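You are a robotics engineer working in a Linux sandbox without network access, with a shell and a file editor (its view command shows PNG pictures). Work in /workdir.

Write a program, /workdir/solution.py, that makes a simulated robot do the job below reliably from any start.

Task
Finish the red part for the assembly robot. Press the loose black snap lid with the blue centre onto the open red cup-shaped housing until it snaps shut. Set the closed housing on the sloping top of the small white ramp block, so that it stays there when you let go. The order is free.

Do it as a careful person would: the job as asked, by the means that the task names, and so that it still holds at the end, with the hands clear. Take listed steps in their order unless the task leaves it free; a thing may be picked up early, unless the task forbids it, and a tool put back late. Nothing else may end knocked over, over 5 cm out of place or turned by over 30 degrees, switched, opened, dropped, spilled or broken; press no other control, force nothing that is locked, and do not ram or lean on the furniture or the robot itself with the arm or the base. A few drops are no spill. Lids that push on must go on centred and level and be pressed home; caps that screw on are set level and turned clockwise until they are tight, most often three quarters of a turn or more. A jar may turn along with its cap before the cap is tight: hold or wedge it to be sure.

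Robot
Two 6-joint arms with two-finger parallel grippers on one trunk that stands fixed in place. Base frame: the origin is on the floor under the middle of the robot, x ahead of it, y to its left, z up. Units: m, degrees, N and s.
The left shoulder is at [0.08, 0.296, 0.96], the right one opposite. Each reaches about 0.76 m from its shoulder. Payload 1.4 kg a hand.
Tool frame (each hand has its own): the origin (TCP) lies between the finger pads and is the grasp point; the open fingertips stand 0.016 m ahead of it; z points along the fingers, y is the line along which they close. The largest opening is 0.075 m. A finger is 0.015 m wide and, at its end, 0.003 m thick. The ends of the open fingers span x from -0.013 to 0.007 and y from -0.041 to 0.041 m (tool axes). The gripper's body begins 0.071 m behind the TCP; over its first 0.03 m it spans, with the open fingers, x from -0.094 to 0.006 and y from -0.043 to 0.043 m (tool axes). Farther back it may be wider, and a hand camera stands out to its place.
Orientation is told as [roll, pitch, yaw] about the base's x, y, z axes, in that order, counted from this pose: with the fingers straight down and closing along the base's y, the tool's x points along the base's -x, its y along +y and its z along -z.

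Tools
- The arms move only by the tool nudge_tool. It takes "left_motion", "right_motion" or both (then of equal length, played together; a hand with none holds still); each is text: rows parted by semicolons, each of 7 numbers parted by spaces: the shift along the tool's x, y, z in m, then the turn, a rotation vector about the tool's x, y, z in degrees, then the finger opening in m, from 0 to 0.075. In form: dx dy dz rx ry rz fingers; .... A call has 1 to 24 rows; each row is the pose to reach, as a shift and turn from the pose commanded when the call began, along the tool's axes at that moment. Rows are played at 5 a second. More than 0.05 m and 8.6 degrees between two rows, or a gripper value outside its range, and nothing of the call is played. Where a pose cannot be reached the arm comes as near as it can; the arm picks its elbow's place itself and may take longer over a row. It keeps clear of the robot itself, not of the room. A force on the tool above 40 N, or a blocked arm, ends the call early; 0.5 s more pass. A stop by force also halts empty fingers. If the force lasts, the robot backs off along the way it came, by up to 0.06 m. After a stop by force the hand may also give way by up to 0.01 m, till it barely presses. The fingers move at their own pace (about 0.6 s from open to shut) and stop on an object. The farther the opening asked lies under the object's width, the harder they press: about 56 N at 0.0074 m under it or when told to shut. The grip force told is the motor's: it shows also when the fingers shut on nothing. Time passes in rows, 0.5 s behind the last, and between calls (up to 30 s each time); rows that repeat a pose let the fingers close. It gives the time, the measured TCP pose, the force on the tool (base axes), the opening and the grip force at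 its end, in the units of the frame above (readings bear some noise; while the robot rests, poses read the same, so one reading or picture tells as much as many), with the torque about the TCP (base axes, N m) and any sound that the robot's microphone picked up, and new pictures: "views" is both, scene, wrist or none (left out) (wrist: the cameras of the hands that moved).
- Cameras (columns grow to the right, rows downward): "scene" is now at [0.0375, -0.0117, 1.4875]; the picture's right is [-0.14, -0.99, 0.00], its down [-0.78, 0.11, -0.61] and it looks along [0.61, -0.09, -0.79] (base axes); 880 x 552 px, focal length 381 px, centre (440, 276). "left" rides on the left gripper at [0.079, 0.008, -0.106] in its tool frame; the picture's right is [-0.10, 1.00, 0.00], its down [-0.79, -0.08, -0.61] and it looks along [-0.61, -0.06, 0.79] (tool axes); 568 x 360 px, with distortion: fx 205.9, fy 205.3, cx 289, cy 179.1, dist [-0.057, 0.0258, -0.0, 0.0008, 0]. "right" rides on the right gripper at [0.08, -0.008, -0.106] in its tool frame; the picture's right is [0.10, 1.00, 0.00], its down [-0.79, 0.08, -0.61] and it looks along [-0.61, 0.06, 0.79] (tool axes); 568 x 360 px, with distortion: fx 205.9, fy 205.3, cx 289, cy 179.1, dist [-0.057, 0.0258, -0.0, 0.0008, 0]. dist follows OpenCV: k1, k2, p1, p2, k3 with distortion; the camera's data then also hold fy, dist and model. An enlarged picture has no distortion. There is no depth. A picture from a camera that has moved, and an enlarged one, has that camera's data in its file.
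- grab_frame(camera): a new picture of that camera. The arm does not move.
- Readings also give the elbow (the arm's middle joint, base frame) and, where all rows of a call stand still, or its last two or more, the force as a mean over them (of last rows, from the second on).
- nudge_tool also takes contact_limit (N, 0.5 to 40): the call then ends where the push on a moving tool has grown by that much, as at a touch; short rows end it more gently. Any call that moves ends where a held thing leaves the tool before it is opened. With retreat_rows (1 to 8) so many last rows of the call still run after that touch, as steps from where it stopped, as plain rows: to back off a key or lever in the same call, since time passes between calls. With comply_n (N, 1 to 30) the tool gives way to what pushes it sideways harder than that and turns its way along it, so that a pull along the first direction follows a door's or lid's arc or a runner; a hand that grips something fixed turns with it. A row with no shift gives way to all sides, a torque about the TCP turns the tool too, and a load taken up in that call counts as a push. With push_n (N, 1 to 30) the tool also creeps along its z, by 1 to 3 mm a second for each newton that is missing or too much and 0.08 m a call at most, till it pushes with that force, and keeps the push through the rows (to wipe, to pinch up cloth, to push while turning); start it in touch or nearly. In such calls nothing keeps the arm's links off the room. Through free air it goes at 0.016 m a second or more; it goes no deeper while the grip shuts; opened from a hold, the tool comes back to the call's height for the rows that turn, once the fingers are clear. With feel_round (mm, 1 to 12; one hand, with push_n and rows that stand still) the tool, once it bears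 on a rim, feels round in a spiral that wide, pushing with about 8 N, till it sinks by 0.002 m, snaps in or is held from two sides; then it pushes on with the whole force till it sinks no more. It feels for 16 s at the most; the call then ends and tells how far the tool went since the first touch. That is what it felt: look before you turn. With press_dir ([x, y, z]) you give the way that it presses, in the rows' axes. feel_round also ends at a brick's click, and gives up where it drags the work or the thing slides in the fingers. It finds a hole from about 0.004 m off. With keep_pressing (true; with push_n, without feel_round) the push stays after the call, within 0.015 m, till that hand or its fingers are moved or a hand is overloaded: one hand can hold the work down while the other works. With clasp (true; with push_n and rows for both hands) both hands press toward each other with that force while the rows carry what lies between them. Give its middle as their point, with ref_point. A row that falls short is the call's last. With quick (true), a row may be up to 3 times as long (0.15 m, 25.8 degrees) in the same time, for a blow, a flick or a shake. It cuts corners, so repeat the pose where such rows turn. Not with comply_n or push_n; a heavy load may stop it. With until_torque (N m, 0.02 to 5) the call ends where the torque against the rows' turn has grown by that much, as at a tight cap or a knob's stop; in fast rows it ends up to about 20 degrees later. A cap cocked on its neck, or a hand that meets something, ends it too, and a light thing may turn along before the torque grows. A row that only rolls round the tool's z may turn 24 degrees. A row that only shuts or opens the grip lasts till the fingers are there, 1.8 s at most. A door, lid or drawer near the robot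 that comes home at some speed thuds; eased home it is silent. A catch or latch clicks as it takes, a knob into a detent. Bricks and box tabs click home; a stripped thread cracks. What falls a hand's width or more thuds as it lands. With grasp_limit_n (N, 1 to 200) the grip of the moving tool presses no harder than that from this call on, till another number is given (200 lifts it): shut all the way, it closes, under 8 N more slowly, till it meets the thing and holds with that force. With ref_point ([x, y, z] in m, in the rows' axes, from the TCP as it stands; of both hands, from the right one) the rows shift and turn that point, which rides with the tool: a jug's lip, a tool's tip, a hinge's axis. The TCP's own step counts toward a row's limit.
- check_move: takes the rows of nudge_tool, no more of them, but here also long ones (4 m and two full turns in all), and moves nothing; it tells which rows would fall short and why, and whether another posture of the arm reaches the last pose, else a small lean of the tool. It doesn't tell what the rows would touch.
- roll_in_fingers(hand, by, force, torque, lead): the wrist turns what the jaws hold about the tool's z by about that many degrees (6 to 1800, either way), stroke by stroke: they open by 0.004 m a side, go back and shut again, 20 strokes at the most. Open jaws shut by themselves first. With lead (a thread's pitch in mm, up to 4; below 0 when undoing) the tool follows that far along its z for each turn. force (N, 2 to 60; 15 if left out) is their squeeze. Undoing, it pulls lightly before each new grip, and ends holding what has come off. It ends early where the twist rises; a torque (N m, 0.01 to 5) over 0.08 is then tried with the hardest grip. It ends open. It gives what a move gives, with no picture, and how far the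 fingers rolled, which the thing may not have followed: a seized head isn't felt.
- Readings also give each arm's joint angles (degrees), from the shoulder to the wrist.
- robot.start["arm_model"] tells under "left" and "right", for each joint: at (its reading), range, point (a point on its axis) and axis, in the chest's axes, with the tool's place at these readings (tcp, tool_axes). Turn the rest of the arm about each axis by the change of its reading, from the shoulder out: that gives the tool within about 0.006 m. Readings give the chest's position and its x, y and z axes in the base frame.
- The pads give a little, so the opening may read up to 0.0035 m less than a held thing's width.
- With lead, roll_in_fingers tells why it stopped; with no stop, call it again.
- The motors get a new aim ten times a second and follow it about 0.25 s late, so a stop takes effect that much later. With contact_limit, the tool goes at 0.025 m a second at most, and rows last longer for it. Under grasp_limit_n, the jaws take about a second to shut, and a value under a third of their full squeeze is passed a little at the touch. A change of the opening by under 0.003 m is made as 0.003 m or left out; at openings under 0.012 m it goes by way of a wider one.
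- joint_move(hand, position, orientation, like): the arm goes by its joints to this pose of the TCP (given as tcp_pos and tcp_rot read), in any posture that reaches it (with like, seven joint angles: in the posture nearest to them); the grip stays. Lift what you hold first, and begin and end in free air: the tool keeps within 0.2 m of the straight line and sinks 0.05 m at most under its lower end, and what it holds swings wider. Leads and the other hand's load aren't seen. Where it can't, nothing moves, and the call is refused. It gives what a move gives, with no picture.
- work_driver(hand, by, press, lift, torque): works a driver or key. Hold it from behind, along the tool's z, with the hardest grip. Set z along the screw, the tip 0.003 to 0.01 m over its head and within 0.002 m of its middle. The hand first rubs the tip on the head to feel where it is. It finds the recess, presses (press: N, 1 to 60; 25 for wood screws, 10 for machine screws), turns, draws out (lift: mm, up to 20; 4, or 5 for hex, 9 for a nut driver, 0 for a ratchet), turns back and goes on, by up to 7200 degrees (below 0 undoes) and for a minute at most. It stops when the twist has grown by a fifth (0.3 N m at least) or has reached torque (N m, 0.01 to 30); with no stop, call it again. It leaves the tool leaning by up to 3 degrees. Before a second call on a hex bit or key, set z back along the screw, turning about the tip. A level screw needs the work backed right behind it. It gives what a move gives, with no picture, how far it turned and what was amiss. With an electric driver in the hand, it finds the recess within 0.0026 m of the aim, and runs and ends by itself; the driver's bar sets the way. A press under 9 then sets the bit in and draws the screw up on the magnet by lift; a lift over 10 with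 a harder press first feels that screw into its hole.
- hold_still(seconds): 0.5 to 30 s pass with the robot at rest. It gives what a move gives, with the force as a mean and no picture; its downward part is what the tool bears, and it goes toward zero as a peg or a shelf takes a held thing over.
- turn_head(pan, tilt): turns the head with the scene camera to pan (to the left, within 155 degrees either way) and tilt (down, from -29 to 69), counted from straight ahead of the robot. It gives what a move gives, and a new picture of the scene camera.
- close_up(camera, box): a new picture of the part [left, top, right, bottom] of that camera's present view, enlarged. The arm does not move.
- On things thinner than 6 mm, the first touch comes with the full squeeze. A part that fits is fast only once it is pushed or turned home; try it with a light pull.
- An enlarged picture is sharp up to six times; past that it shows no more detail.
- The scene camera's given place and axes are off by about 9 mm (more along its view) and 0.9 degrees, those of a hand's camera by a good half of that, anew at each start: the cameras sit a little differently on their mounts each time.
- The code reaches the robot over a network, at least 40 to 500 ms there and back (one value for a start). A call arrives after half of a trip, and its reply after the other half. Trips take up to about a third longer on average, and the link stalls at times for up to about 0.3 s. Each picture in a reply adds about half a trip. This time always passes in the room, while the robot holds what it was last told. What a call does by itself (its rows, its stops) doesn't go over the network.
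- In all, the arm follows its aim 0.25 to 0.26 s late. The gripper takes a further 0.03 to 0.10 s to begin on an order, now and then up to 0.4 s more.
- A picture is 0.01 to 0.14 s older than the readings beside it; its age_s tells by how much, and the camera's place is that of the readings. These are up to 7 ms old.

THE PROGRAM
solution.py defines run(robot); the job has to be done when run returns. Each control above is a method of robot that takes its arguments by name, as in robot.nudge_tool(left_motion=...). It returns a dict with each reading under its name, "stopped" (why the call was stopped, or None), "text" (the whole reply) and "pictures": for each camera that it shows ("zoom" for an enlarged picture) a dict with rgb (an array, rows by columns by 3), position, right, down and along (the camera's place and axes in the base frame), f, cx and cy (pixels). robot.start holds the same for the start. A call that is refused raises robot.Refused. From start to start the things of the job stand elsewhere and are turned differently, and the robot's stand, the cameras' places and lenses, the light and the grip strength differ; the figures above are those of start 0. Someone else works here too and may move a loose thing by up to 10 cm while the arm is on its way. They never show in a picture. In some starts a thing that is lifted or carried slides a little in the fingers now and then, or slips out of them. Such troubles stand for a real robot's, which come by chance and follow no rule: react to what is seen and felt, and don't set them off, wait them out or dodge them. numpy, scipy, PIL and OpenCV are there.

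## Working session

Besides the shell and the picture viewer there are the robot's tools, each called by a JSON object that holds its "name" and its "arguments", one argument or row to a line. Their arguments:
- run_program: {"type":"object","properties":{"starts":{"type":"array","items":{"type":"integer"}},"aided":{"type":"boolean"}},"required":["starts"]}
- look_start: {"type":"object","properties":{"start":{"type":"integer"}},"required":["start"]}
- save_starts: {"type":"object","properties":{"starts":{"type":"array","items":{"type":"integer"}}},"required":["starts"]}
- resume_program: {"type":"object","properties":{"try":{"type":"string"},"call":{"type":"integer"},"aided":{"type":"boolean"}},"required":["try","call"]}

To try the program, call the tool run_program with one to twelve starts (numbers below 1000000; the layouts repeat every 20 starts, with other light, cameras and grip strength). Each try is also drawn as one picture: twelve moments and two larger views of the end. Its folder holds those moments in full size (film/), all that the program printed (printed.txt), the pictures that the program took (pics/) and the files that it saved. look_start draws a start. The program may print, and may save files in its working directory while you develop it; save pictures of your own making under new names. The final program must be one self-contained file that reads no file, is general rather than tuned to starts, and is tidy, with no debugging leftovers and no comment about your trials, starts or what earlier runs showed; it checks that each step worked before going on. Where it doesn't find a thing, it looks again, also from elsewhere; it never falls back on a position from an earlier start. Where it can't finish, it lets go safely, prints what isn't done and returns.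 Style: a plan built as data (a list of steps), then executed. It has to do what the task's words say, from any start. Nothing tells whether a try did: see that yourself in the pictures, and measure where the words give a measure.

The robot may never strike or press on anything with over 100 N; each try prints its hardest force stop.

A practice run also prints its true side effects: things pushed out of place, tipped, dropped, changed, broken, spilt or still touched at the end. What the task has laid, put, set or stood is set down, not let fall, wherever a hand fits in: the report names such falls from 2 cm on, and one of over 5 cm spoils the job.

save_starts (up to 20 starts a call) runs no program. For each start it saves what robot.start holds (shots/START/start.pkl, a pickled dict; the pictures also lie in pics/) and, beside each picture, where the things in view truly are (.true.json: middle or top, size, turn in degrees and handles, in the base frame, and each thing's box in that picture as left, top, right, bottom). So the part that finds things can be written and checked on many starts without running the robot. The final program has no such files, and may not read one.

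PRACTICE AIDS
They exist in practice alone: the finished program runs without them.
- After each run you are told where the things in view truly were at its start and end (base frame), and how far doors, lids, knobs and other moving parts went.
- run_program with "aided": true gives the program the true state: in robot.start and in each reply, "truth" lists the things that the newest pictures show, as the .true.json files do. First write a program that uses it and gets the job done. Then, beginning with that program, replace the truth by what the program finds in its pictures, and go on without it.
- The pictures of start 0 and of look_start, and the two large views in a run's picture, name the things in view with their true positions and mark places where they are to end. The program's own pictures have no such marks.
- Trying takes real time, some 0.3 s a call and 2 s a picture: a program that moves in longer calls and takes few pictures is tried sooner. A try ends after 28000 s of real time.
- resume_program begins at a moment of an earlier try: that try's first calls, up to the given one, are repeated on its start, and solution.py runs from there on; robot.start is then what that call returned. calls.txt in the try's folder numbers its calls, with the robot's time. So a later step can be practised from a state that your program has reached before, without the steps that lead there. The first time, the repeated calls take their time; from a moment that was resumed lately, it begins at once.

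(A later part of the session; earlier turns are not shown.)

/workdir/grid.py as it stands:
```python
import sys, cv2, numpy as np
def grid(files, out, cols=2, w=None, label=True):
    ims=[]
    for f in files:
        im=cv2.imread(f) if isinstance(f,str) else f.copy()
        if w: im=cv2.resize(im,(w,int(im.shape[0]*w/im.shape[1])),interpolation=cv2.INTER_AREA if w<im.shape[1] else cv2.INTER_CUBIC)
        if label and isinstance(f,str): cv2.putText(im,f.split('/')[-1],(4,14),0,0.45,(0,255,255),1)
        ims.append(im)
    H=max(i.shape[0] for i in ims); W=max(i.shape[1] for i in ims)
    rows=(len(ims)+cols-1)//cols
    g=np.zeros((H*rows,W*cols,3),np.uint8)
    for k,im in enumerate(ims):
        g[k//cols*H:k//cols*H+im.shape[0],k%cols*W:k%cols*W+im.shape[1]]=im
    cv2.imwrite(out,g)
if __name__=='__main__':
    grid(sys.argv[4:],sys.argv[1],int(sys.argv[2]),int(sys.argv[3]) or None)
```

```bash
cd /workdir; grep -vE '^   [lr] t|miss r' runs/018_start5/log.txt | cut -c1-200 | grep -nE 'ramp|STEP|TROUBLE' | head -50; cat t4.py
```

```text
1:   pic 1 ramp [0.5013 0.068  0.9227] lean [-0.8  0.6] share 0.86
2:   pic 2 ramp [ 0.6346 -0.2439  0.9134] lean [-0.4  1.1] share 0.31
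5:PLAN [('pick', 'right', 'lid', 'housing'), ('press_home', 'right', 'lid', 'housing'), ('park', 'right', None, None), ('pick', 'left', 'closed housing', 'ramp'), ('set_on_ramp', 'left', 'closed housing
6:STEP pick right lid housing
19:STEP press_home right lid housing
116:STEP park right None None
117:STEP pick left closed housing ramp
124:STEP set_on_ramp left closed housing ramp
127:   pic 84 ramp [0.51   0.027  0.9141] lean [-6.4 -7.9] share 0.41
128:TROUBLE the ramp is not where it was
133:   pic 89 ramp [0.5294 0.0135 0.9259] lean [-0.3 -0.9] share 0.71
134:   pic 90 ramp [ 0.6332 -0.2434  0.9148] lean [-0.4  1.3] share 0.34
135:   pic 91 ramp [0.547  0.0709 0.9096] lean [0.  0.1] share 0.22
137:PLAN [('pick', 'right', 'closed housing', 'ramp'), ('set_on_ramp', 'right', 'closed housing', 'ramp')]
138:STEP pick right closed housing ramp
152:STEP set_on_ramp right closed housing ramp
155:   pic 103 ramp [0.5295 0.019  0.9151] lean [ 0.7 -0.3] share 0.73
157:   pic 105 ramp [0.5287 0.0188 0.9131] lean [ 0.1 -0.1] share 0.73
158:SIGHT ramp rtz [ 0.05  1.05 16.87] ang 0.8 tip in part [ 0.1 -0.1 15. ] g 33.6 skew [ 0.7 -0.9 -0.2]
160:   pic 107 ramp [0.5278 0.0201 0.9136] lean [-0.1 -0.1] share 0.74
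161:SIGHT ramp rtz [ 2.11 -0.59 15.75] ang 0.5 tip in part [ 0.  -0.1 14.9] g 33.7 skew [ 0.6 -0.9 -0.1]
163:   pic 109 ramp [0.5278 0.0205 0.9128] lean [-0.1 -0. ] share 0.76
164:SIGHT ramp rtz [ 3.43 -1.33  5.9 ] ang 0.2 tip in part [ 0.2  0.  14.9] g 33.6 skew [ 0.5 -0.9 -0.1]
166:   pic 111 ramp [0.5286 0.0201 0.9136] lean [ 0.1 -0.1] share 0.79
167:SIGHT ramp rtz [ 4.12 -1.71 10.29] ang 0.3 tip in part [ 0.1 -0.  14.9] g 33.7 skew [ 0.5 -0.8 -0. ]
169:   pic 113 ramp [0.5276 0.0225 0.9135] lean [ 0.1 -0. ] share 0.71
170:SIGHT ramp rtz [-2.19 -1.33  8.1 ] ang 0.1 tip in part [ 0.1  0.  14.9] g 33.6 skew [ 0.6 -0.7 -0.1]
172:   pic 115 ramp [0.5279 0.0214 0.9129] lean [-0.2  0.2] share 0.75
173:SIGHT ramp rtz [ 0.48  0.8  12.2 ] ang 0.6 tip in part [ 0.1 -0.  14.9] g 33.7 skew [ 0.5 -0.9 -0.1]
175:   pic 117 ramp [0.5282 0.021  0.9134] lean [ 0.  -0.1] share 0.71
176:SIGHT ramp rtz [0.87 1.14 2.45] ang 0.9 tip in part [ 0.1 -0.  14.9] g 33.5 skew [ 0.5 -0.8 -0. ]
179:   pic 119 ramp [0.5304 0.0141 0.9244] lean [-0.8  0.4] share 0.64
180:   pic 120 ramp [ 0.6447 -0.2508  0.9033] lean [-0.2  0.9] share 0.3
from V import *
import pickle,json,time
class Rb: pass
for n in range(20):
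    r=Rb(); r.start=pickle.load(open(f'shots/{n}/start.pkl','rb'))
    T={t['name']:t for t in json.load(open(f'shots/{n}/pics/000_scene.true.json'))['things']}
    j=Job(r)
    P=lambda k:Pose((*T[k]['centre'][:2],.92),turn(UP*T[k]['yaw'])) if k in T else Pose((.5,-.1,.92))
    j.places={HOUSING:P('flanged housing'),RAMP:P('steep ramp block'),LID:P('snap lid')}
    t0=time.time()
    try: plan=j.plan()
    except Trouble as t: print(n,t); continue
    out=[]; pl=dict(j.places)
    for s in plan:
        if s.action.__name__=='pick':
            c,tool=grasp_for(s.hand,s.part,s.onto,pl,j.margin)
            out.append(f'{s.hand.name[0]} {NAME[s.part]}>{NAME[s.onto]} c{c:.1f} g{angle_between(-tool.axis,UP):.0f} sw{(np.degrees(np.arctan2(-tool.R[0,1],tool.R[1,1]))-s.hand.arm.heading(pl[s.part].p)):.0f}')
            if s.onto is SPOT: pl[s.part]=pl[SPOT]; out[-1]+=str(pl[SPOT].p[:2].round(2))
            if s.onto is HOUSING: pl={CLOSED:pl[HOUSING],RAMP:pl[RAMP]}
    print(n,j.margin,' | '.join(out),round(time.time()-t0,1))
```

```bash
cd /workdir; for d in runs/018_start9 runs/018_start5 runs/018_start3 runs/018_start2; do echo == $d; grep -E '^(SIGHT housing|UNDER|PUSH|AFTER|TROUBLE)' $d/log.txt | sed -E 's/housing rtz//; s/skew.*//; s/tip in part//' | cut -c1-90 | head -120; done
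```

```text
== runs/018_start9
SIGHT  [ 1.85 -0.15 17.73] ang 0.7  [-0.8 -1.   3.7] g 27.3 
SIGHT  [-0.4   1.03  7.96] ang 0.3  [-0.6 -0.9  3.6] g 27.3 
SIGHT  [-0.74  1.04  3.23] ang 0.4  [-0.6 -0.9  3.6] g 27.3 
UNDER 8.0  [-0.63  1.05  3.07] ang 0.4  [-0.6 -0.9  3.7] g 27.2 
UNDER 14.0  [0.58 0.39 3.05] ang 0.5  [-0.6 -0.9  3.6] g 27.2 
UNDER 16.0  [0.6  0.38 3.03] ang 0.5  [-0.6 -0.9  3.6] g 27.1 
UNDER 18.0  [0.75 0.4  2.92] ang 0.5  [-0.7 -0.9  3.7] g 27.1 
UNDER 20.0  [0.71 0.39 2.9 ] ang 0.6  [-0.7 -0.9  3.7] g 27.1 
UNDER 22.0  [0.73 0.39 2.84] ang 0.6  [-0.7 -0.9  3.6] g 27.1 
UNDER 24.0  [0.57 0.36 2.94] ang 0.8  [-0.6 -0.9  3.6] g 27.1 
PUSH 24.0 False
SIGHT  [0.51 0.26 2.99] ang 0.6  [-0.6 -0.9  3.6] g 27.2 
SIGHT  [-0.4   0.2   8.52] ang 0.7  [-0.7 -0.9  3.6] g 27.2 
SIGHT  [ 2.6  -0.45  7.44] ang 0.2  [-0.7 -0.9  3.6] g 27.2 
SIGHT  [ 1.88 -0.46 15.31] ang 0.6  [-0.8 -1.   3.7] g 27.2 
SIGHT  [-2.79 -0.35 11.52] ang 0.1  [-0.6 -0.9  3.6] g 27.2 
SIGHT  [-1.41 -0.37  8.05] ang 0.2  [-0.7 -0.9  3.6] g 27.2 
SIGHT  [ 0.67 -0.42 12.65] ang 0.2  [-0.7 -0.9  3.6] g 27.2 
SIGHT  [ 0.79 -0.45  3.31] ang 0.8  [-0.6 -0.9  3.6] g 27.2 
UNDER 8.0  [ 0.91 -0.49  3.21] ang 0.4  [-0.7 -0.9  3.7] g 27.0 
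UNDER 14.0  [ 0.9  -0.46  2.87] ang 1.4  [-0.7 -0.9  3.6] g 26.8 
UNDER 16.0  [ 0.94 -0.49  2.8 ] ang 1.6  [-0.8 -0.9  3.6] g 26.4 
UNDER 18.0  [ 1.01 -0.47  2.72] ang 1.7  [-0.9 -1.   3.6] g 26.0 
UNDER 20.0  [ 0.8  -0.47  2.78] ang 1.7  [-0.7 -0.9  3.5] g 25.8 
UNDER 22.0  [ 0.75 -0.46  2.75] ang 1.9  [-0.7 -0.9  3.5] g 25.7 
UNDER 24.0  [ 0.75 -0.46  2.68] ang 2.2  [-0.7 -0.9  3.4] g 25.7 
PUSH 24.0 False
SIGHT  [ 0.45 -0.22  2.78] ang 1.4  [-0.8 -0.9  3.4] g 25.8 
SIGHT  [ 0.8  -0.07 13.22] ang 1.9  [-0.8 -0.9  3.5] g 25.9 
SIGHT  [-0.88  1.83 10.88] ang 0.4  [-0.8 -0.9  3.4] g 25.9 
SIGHT  [ 0.23 -0.21  7.93] ang 0.2  [-0.8 -0.9  3.5] g 25.8 
SIGHT  [ 2.05 -0.74  3.28] ang 0.2  [-0.8 -0.9  3.4] g 25.8 
SIGHT  [ 1.53 -0.79  7.51] ang 0.5  [-0.8 -0.9  3.5] g 25.8 
SIGHT  [ 0.37 -0.6   9.51] ang 0.3  [-0.8 -0.9  3.5] g 25.8 
SIGHT  [ 1.52 -0.53  3.4 ] ang 0.1  [-0.8 -0.9  3.5] g 25.8 
SIGHT  [ 1.55 -0.26 11.7 ] ang 0.7  [-0.8 -0.9  3.5] g 25.8 
SIGHT  [ 0.82 -0.14 11.6 ] ang 0.6  [-0.9 -0.9  3.5] g 25.8 
SIGHT  [ 2.43 -0.12  3.35] ang 0.1  [-0.8 -0.9  3.4] g 25.6 
SIGHT  [-1.22  0.2  11.03] ang 1.3  [-0.9 -0.9  3.5] g 25.3 
SIGHT  [ 1.76  0.17 11.61] ang 0.4  [-0.9 -0.9  3.5] g 25.3 
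SIGHT  [-0.62  0.27  8.66] ang 0.0  [-0.8 -0.9  3.4] g 25.4 
SIGHT  [-1.04  0.37  3.09] ang 0.4  [-0.8 -0.9  3.4] g 25.3 
UNDER 8.0  [-0.84  0.4   2.99] ang 0.5  [-0.9 -0.9  3.5] g 25.3 
UNDER 14.0  [0.28 0.3  2.94] ang 0.4  [-0.9 -0.9  3.4] g 25.3 
UNDER 16.0  [0.32 0.3  3.01] ang 0.4  [-0.8 -0.9  3.4] g 25.3 
UNDER 18.0  [0.32 0.31 3.05] ang 0.5  [-0.8 -0.9  3.4] g 25.3 
UNDER 20.0  [0.42 0.31 3.02] ang 0.7  [-0.8 -0.9  3.4] g 25.3 
UNDER 22.0  [0.72 0.33 2.83] ang 0.7  [-0.8 -0.9  3.4] g 25.2 
UNDER 24.0  [0.56 0.31 2.93] ang 0.9  [-0.8 -0.9  3.4] g 25.3 
PUSH 24.0 False
SIGHT  [0.3  0.05 3.27] ang 0.6  [-0.7 -0.9  3.4] g 25.3 
SIGHT  [ 1.08  0.45 10.94] ang 0.6  [-0.8 -0.9  3.4] g 25.4 
SIGHT  [1.01 0.83 8.54] ang 0.3  [-0.8 -0.9  3.4] g 25.3 
SIGHT  [2.32 1.   3.22] ang 0.0  [-0.9 -0.9  3.4] g 25.3 
SIGHT  [ 2.95  0.91 10.53] ang 0.5  [-0.9 -0.9  3.4] g 25.3 
SIGHT  [ 1.42  1.04 11.21] ang 0.5  [-1.  -1.   3.5] g 25.3 
SIGHT  [ 0.46  1.04 11.25] ang 0.1  [-0.8 -0.9  3.4] g 25.3 
SIGHT  [1.39 0.98 3.31] ang 0.1  [-0.9 -0.9  3.4] g 25.3 
SIGHT  [2.02 1.01 8.64] ang 0.7  [-0.9 -0.9  3.4] g 25.3 
SIGHT  [-0.01  1.04 11.2 ] ang 0.1  [-0.7 -0.9  3.3] g 25.3 
SIGHT  [0.83 0.99 3.21] ang 0.5  [-0.9 -0.9  3.4] g 25.2 
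UNDER 8.0  [0.75 1.05 3.2 ] ang 0.4  [-0.8 -0.9  3.4] g 25.1 
UNDER 14.0  [0.73 0.47 3.11] ang 0.9  [-0.8 -0.9  3.4] g 24.8 
UNDER 16.0  [0.77 0.47 3.05] ang 1.3  [-0.9 -0.9  3.4] g 24.5 
UNDER 18.0  [0.73 0.48 3.01] ang 1.3  [-0.8 -0.9  3.3] g 24.5 
UNDER 20.0  [0.84 0.47 2.96] ang 1.4  [-0.9 -0.9  3.4] g 24.4 
UNDER 22.0  [0.76 0.45 3.02] ang 1.5  [-0.8 -0.9  3.3] g 24.4 
UNDER 24.0  [0.81 0.44 3.  ] ang 1.6  [-0.9 -0.9  3.3] g 24.4 
PUSH 24.0 False
SIGHT  [ 0.57 -0.    2.98] ang 1.4  [-0.9 -0.9  3.3] g 24.3 
SIGHT  [2.64 0.27 8.09] ang 1.6  [-0.9 -0.9  3.3] g 24.3 
TROUBLE the lid does not come down on the middle of the housing
SIGHT  [ 1.06 -0.4  17.02] ang 1.4  [-1.  -0.5  3.5] g 26.5 
SIGHT  [-0.81  0.98 14.44] ang 0.5  [-0.6 -0.3  3.3] g 26.6 
SIGHT  [-0.69  0.86  3.44] ang 0.2  [-0.6 -0.4  3.3] g 26.5 
UNDER 8.0  [-0.51  0.86  3.29] ang 0.3  [-0.7 -0.4  3.4] g 26.5 
UNDER 14.0  [-0.    0.28  3.28] ang 0.6  [-0.7 -0.4  3.4] g 26.5 
UNDER 16.0  [0.28 0.29 3.11] ang 0.7  [-0.8 -0.4  3.4] g 26.4 
UNDER 18.0  [0.23 0.28 3.14] ang 0.8  [-0.8 -0.4  3.4] g 26.4 
UNDER 20.0  [0.28 0.27 3.08] ang 0.9  [-0.8 -0.4  3.4] g 26.5 
UNDER 22.0  [0.14 0.25 3.11] ang 0.8  [-0.6 -0.3  3.3] g 26.5 
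PUSH 22.0 False
SIGHT  [0.35 0.2  3.08] ang 0.9  [-0.8 -0.4  3.4] g 26.5 
SIGHT  [ 1.43 -0.17 11.08] ang 1.2  [-0.8 -0.4  3.4] g 26.6 
SIGHT  [ 0.45 -1.68  8.53] ang 0.1  [-0.5 -0.3  3.3] g 26.6 
SIGHT  [ 1.72  0.44 12.14] ang 0.5  [-0.9 -0.5  3.5] g 26.5 
SIGHT  [ 0.98  0.38 12.75] ang 0.3  [-0.9 -0.5  3.5] g 26.6 
SIGHT  [1.36 0.15 3.59] ang 0.2  [-0.9 -0.4  3.4] g 26.5 
UNDER 8.0  [1.14 0.05 3.3 ] ang 0.9  [-0.8 -0.4  3.4] g 26.5 
UNDER 14.0  [0.88 0.06 3.53] ang 0.7  [-0.7 -0.4  3.4] g 26.4 
UNDER 16.0  [1.08 0.07 3.32] ang 1.1  [-0.8 -0.4  3.4] g 26.4 
UNDER 18.0  [1.2  0.13 3.21] ang 1.0  [-0.9 -0.5  3.4] g 26.2 
UNDER 20.0  [1.   0.08 3.33] ang 0.9  [-0.8 -0.4  3.4] g 26.2 
UNDER 22.0  [0.82 0.08 3.37] ang 1.1  [-0.6 -0.3  3.3] g 26.0 
PUSH 22.0 False
SIGHT  [ 0.31 -0.03  2.69] ang 0.7  [-0.9 -0.5  3.4] g 26.0 
SIGHT  [ 1.67 -0.32  9.95] ang 1.3  [-0.9 -0.4  3.4] g 26.1 
SIGHT  [-0.36 -0.36 13.22] ang 0.5  [-0.9 -0.5  3.4] g 26.1 
SIGHT  [ 0.2  -0.01  2.26] ang 0.6  [-0.7 -0.4  3.3] g 26.1 
UNDER 8.0  [ 0.13 -0.01  1.2 ] ang 0.7  [-0.6 -0.3  3.2] g 26.1 
UNDER 14.0  [0.54 0.09 0.67] ang 0.2  [-0.9 -0.5  3.4] g 25.9 
UNDER 16.0  [0.33 0.03 0.08] ang 0.3  [-0.7 -0.4  3.3] g 26.0 
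PUSH 16.0 True
AFTER  [0.49 0.04 0.13] ang 0.8  [-0.8 -0.4  3.4] g 25.9 
== runs/018_start5
SIGHT  [-2.09  3.12 12.27] ang 0.4  [ 0.1 -0.1  5.6] g 27.8 
SIGHT  [-0.79 -1.88  4.54] ang 0.4  [ 0.  -0.2  5.6] g 27.8 
SIGHT  [ 0.24 -2.2  18.02] ang 0.9  [-0.2 -0.3  5.8] g 27.7 
SIGHT  [-0.37 -2.01  9.13] ang 0.2  [-0.1 -0.2  5.7] g 27.7 
SIGHT  [ 1.07 -1.64  9.84] ang 0.1  [-0.2 -0.3  5.8] g 27.7 
SIGHT  [ 0.1   0.47 11.17] ang 0.1  [-0.  -0.2  5.7] g 27.8 
SIGHT  [-0.01  0.29  3.35] ang 0.4  [-0.1 -0.2  5.7] g 27.7 
UNDER 8.0  [0.42 0.33 3.01] ang 0.5  [-0.1 -0.3  5.7] g 27.7 
UNDER 14.0  [0.41 0.32 3.06] ang 0.5  [-0.2 -0.3  5.7] g 27.7 
UNDER 16.0  [0.35 0.27 3.08] ang 0.5  [-0.1 -0.2  5.7] g 27.8 
UNDER 18.0  [0.6  0.33 2.87] ang 0.6  [-0.1 -0.3  5.7] g 27.8 
UNDER 20.0  [0.75 0.32 2.77] ang 0.7  [-0.2 -0.3  5.7] g 27.8 
UNDER 22.0  [0.33 0.23 2.98] ang 0.6  [ 0.  -0.1  5.6] g 27.9 
PUSH 22.0 False
SIGHT  [0.43 0.15 3.05] ang 0.7  [-0.1 -0.2  5.7] g 27.9 
SIGHT  [ 1.22  0.17 13.08] ang 0.5  [-0.  -0.2  5.6] g 28.0 
SIGHT  [ 2.15 -0.06 12.03] ang 0.6  [-0.2 -0.3  5.8] g 27.9 
SIGHT  [ 1.31 -0.63 11.95] ang 0.1  [-0.1 -0.3  5.7] g 28.0 
SIGHT  [ 1.28 -0.64 11.61] ang 0.1  [-0.1 -0.3  5.7] g 28.0 
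SIGHT  [ 0.32 -1.03  7.72] ang 0.3  [-0.  -0.2  5.6] g 28.0 
SIGHT  [ 0.66 -1.33  3.18] ang 0.1  [-0.1 -0.2  5.7] g 27.9 
SIGHT  [-0.15 -1.74  5.69] ang 0.2  [-0.1 -0.2  5.7] g 27.9 
SIGHT  [ 0.94 -1.62 10.06] ang 0.1  [-0.1 -0.3  5.7] g 27.9 
SIGHT  [-0.21 -1.22  6.89] ang 0.1  [-0.2 -0.3  5.7] g 27.9 
SIGHT  [ 0.68 -0.01  2.67] ang 0.5  [-0.1 -0.2  5.7] g 27.8 
UNDER 8.0  [ 0.49 -0.07  2.71] ang 0.7  [ 0.  -0.2  5.6] g 27.9 
UNDER 14.0  [ 0.47 -0.13  2.74] ang 0.9  [-0.1 -0.2  5.6] g 28.0 
UNDER 16.0  [ 0.86 -0.07  2.35] ang 1.4  [-0.1 -0.2  5.6] g 28.2 
UNDER 18.0  [ 0.54 -0.12  2.56] ang 1.4  [ 0.1 -0.1  5.5] g 28.5 
UNDER 20.0  [ 0.75  0.05 -0.23] ang 1.3  [-0.  -0.2  5.5] g 27.7 
PUSH 20.0 True
AFTER  [ 0.55 -0.01  0.03] ang 0.8  [ 0.1 -0.1  5.4] g 27.7 
TROUBLE the ramp is not where it was
== runs/018_start3
SIGHT  [-0.74 -1.64 17.04] ang 1.3  [1.9 0.4 4.4] g 27.8 
SIGHT  [ 1.73 -1.02 13.69] ang 0.7  [1.8 0.5 4.4] g 27.8 
SIGHT  [-1.05 -0.86 10.19] ang 0.1  [2.  0.5 4.4] g 27.8 
SIGHT  [-0.16 -0.2   3.25] ang 0.6  [2.  0.5 4.3] g 27.7 
UNDER 8.0  [-0.03 -0.22  3.09] ang 0.8  [2.  0.5 4.3] g 27.8 
UNDER 14.0  [-0.   -0.2   2.92] ang 1.3  [2.1 0.5 4.3] g 28.0 
UNDER 16.0  [ 0.04 -0.2   2.83] ang 1.5  [2.2 0.6 4.3] g 28.3 
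UNDER 18.0  [-0.07 -0.17  2.59] ang 2.6  [2.3 0.6 4.3] g 29.7 
UNDER 20.0  [ 0.15 -0.12  2.26] ang 3.5  [2.3 0.6 4.4] g 30.7 
UNDER 22.0  [0.34 0.01 0.23] ang 0.7  [2.3 0.6 4.3] g 29.3 
PUSH 22.0 True
AFTER  [0.55 0.02 0.05] ang 1.1  [2.2 0.6 4.3] g 28.4 
== runs/018_start2
SIGHT  [-0.63  2.42 13.81] ang 1.4  [ 0.6 -0.   5.4] g 27.9 
SIGHT  [-0.85  2.31 10.48] ang 0.1  [0.7 0.1 5.3] g 28.0 
SIGHT  [ 1.8   1.78 11.06] ang 0.3  [0.6 0.  5.4] g 27.9 
SIGHT  [-0.12  0.22  9.27] ang 0.0  [0.7 0.  5.4] g 27.9 
SIGHT  [0.86 0.09 2.35] ang 0.8  [0.7 0.  5.3] g 27.9 
UNDER 8.0  [0.74 0.06 0.99] ang 1.0  [0.8 0.1 5.3] g 27.9 
UNDER 14.0  [0.72 0.05 0.37] ang 1.1  [0.8 0.1 5.3] g 27.8 
UNDER 16.0  [ 0.81  0.04 -0.32] ang 0.7  [0.8 0.1 5.3] g 27.8 
PUSH 16.0 True
AFTER  [ 0.83  0.05 -0.31] ang 0.7  [0.7 0.1 5.3] g 27.7 
```

```bash
cd /workdir; ls runs/018_start5/film; python3 grid.py view/a.png 4 400 runs/018_start5/film/*; grep -E '^STEP|^TROUBLE|^PUSH' -A1 runs/018_start5/log.txt | cut -c1-70 | head -40; python3 t4.py
```

```text
00_0s.png
01_12s.png
02_29s.png
03_47s.png
04_65s.png
05_84s.png
06_96s.png
07_112s.png
08_127s.png
09_146s.png
10_174s.png
11_184s.png
STEP pick right lid housing
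   r t12.5 at [511.  -75.7 990.3] q [26.3 38.3 52.6 61.  89.6  0.3] la
--
STEP press_home right lid housing
   r t23.7 at [505.7 -71.4 971.8] q [27.3 38.8 55.7 59.3 90.3  0.1] la
--
PUSH 22.0 False
   pic 42 lid top [0.4319 0.0777 0.9409] lean [-0.   0.6] share 0.97
--
PUSH 20.0 True
   pic 74 lid top [0.4358 0.0773 0.9381] lean [-0.5 -0.5] share 0.96
--
STEP park right None None
   r t86.4 at [ 421.6   62.8 1011.7] q [45.3 42.2 41.3 67.4 90.8 -0.1]
--
STEP pick left closed housing ramp
   l t93.7 at [ 434.1   77.  1006.1] q [ 32.7  21.5  74.4  58.  100.2 
--
STEP set_on_ramp left closed housing ramp
   l t101.7 at [431.3  88.3 979.6] q [30.5 14.9 90.5 43.4 94.7  9.6] l
--
TROUBLE the ramp is not where it was
   l t105.7 at [489.1  71.7 991.8] q [ 34.7  41.5  47.5  69.4 109.5  -
--
STEP pick right closed housing ramp
   r t135.2 at [ 399.1  142.  1012. ] q [52.5 48.4 32.7 62.6 89.8 -0.1
--
STEP set_on_ramp right closed housing ramp
   r t149.6 at [388.5 147.4 983.1] q [53.5 45.  45.5 54.2 89.2 -0.3] l
0 0.012 r lid>housing c2.5 g28 sw0 | l closed housing>ramp c4.2 g40 sw0 2.5
1 0.012 l lid>housing c3.7 g37 sw-0 | l closed housing>ramp c2.7 g28 sw0 1.7
2 0.012 l housing>free spot c1.1 g37 sw-0[ 0.38 -0.  ] | r lid>housing c2.5 g28 sw0 | l closed housing>ramp c2.8 g28 sw0 2.8
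3 0.012 r lid>housing c2.5 g28 sw0 | l closed housing>ramp c3.3 g34 sw0 1.9
4 0.012 r lid>housing c2.5 g28 sw0 | l closed housing>ramp c3.4 g37 sw0 2.3
5 0.012 l lid>housing c3.3 g34 sw0 | l closed housing>ramp c3.4 g28 sw10 1.3
6 0.012 l housing>free spot c0.1 g28 sw0[ 0.42 -0.02] | r lid>housing c2.5 g28 sw0 | l closed housing>ramp c2.8 g28 sw0 2.2
7 0.012 r lid>housing c2.5 g28 sw0 | l closed housing>ramp c2.6 g31 sw0 1.8
8 0.012 r housing>free spot c0.4 g31 sw0[ 0.38 -0.02] | r lid>housing c2.5 g28 sw0 | l closed housing>ramp c3.6 g37 sw0 3.5
9 0.012 r lid>housing c2.5 g28 sw0 | l closed housing>ramp c3.5 g34 sw0 1.9
10 0.012 r lid>housing c2.5 g28 sw0 | r closed housing>ramp c2.4 g28 sw0 1.3
11 0.012 l lid>housing c7.4 g43 sw0 | l closed housing>ramp c2.8 g28 sw-0 2.2
12 0.012 l housing>free spot c0.0 g28 sw0[ 0.38 -0.  ] | r lid>housing c2.5 g28 sw-0 | l closed housing>ramp c2.8 g28 sw0 2.4
13 0.012 r lid>housing c2.5 g28 sw0 | l closed housing>ramp c2.3 g28 sw0 1.7
14 0.012 l lid>housing c2.5 g28 sw0 | l closed housing>ramp c2.6 g28 sw0 1.9
15 0.012 l housing>free spot c0.0 g28 sw0[ 0.38 -0.  ] | r lid>housing c2.5 g28 sw-0 | l closed housing>ramp c6.1 g49 sw0 3.2
16 0.012 l lid>housing c2.9 g25 sw0 | l closed housing>ramp c2.6 g28 sw0 1.8
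17 0.012 r lid>housing c2.5 g28 sw0 | l closed housing>ramp c4.5 g43 sw0 2.2
18 0.012 l housing>free spot c0.0 g28 sw0[ 0.38 -0.  ] | r lid>housing c2.5 g28 sw0 | l closed housing>ramp c2.6 g28 sw0 2.1
19 0.012 r lid>housing c2.5 g28 sw0 | l closed housing>ramp c3.6 g37 sw0 1.6
```

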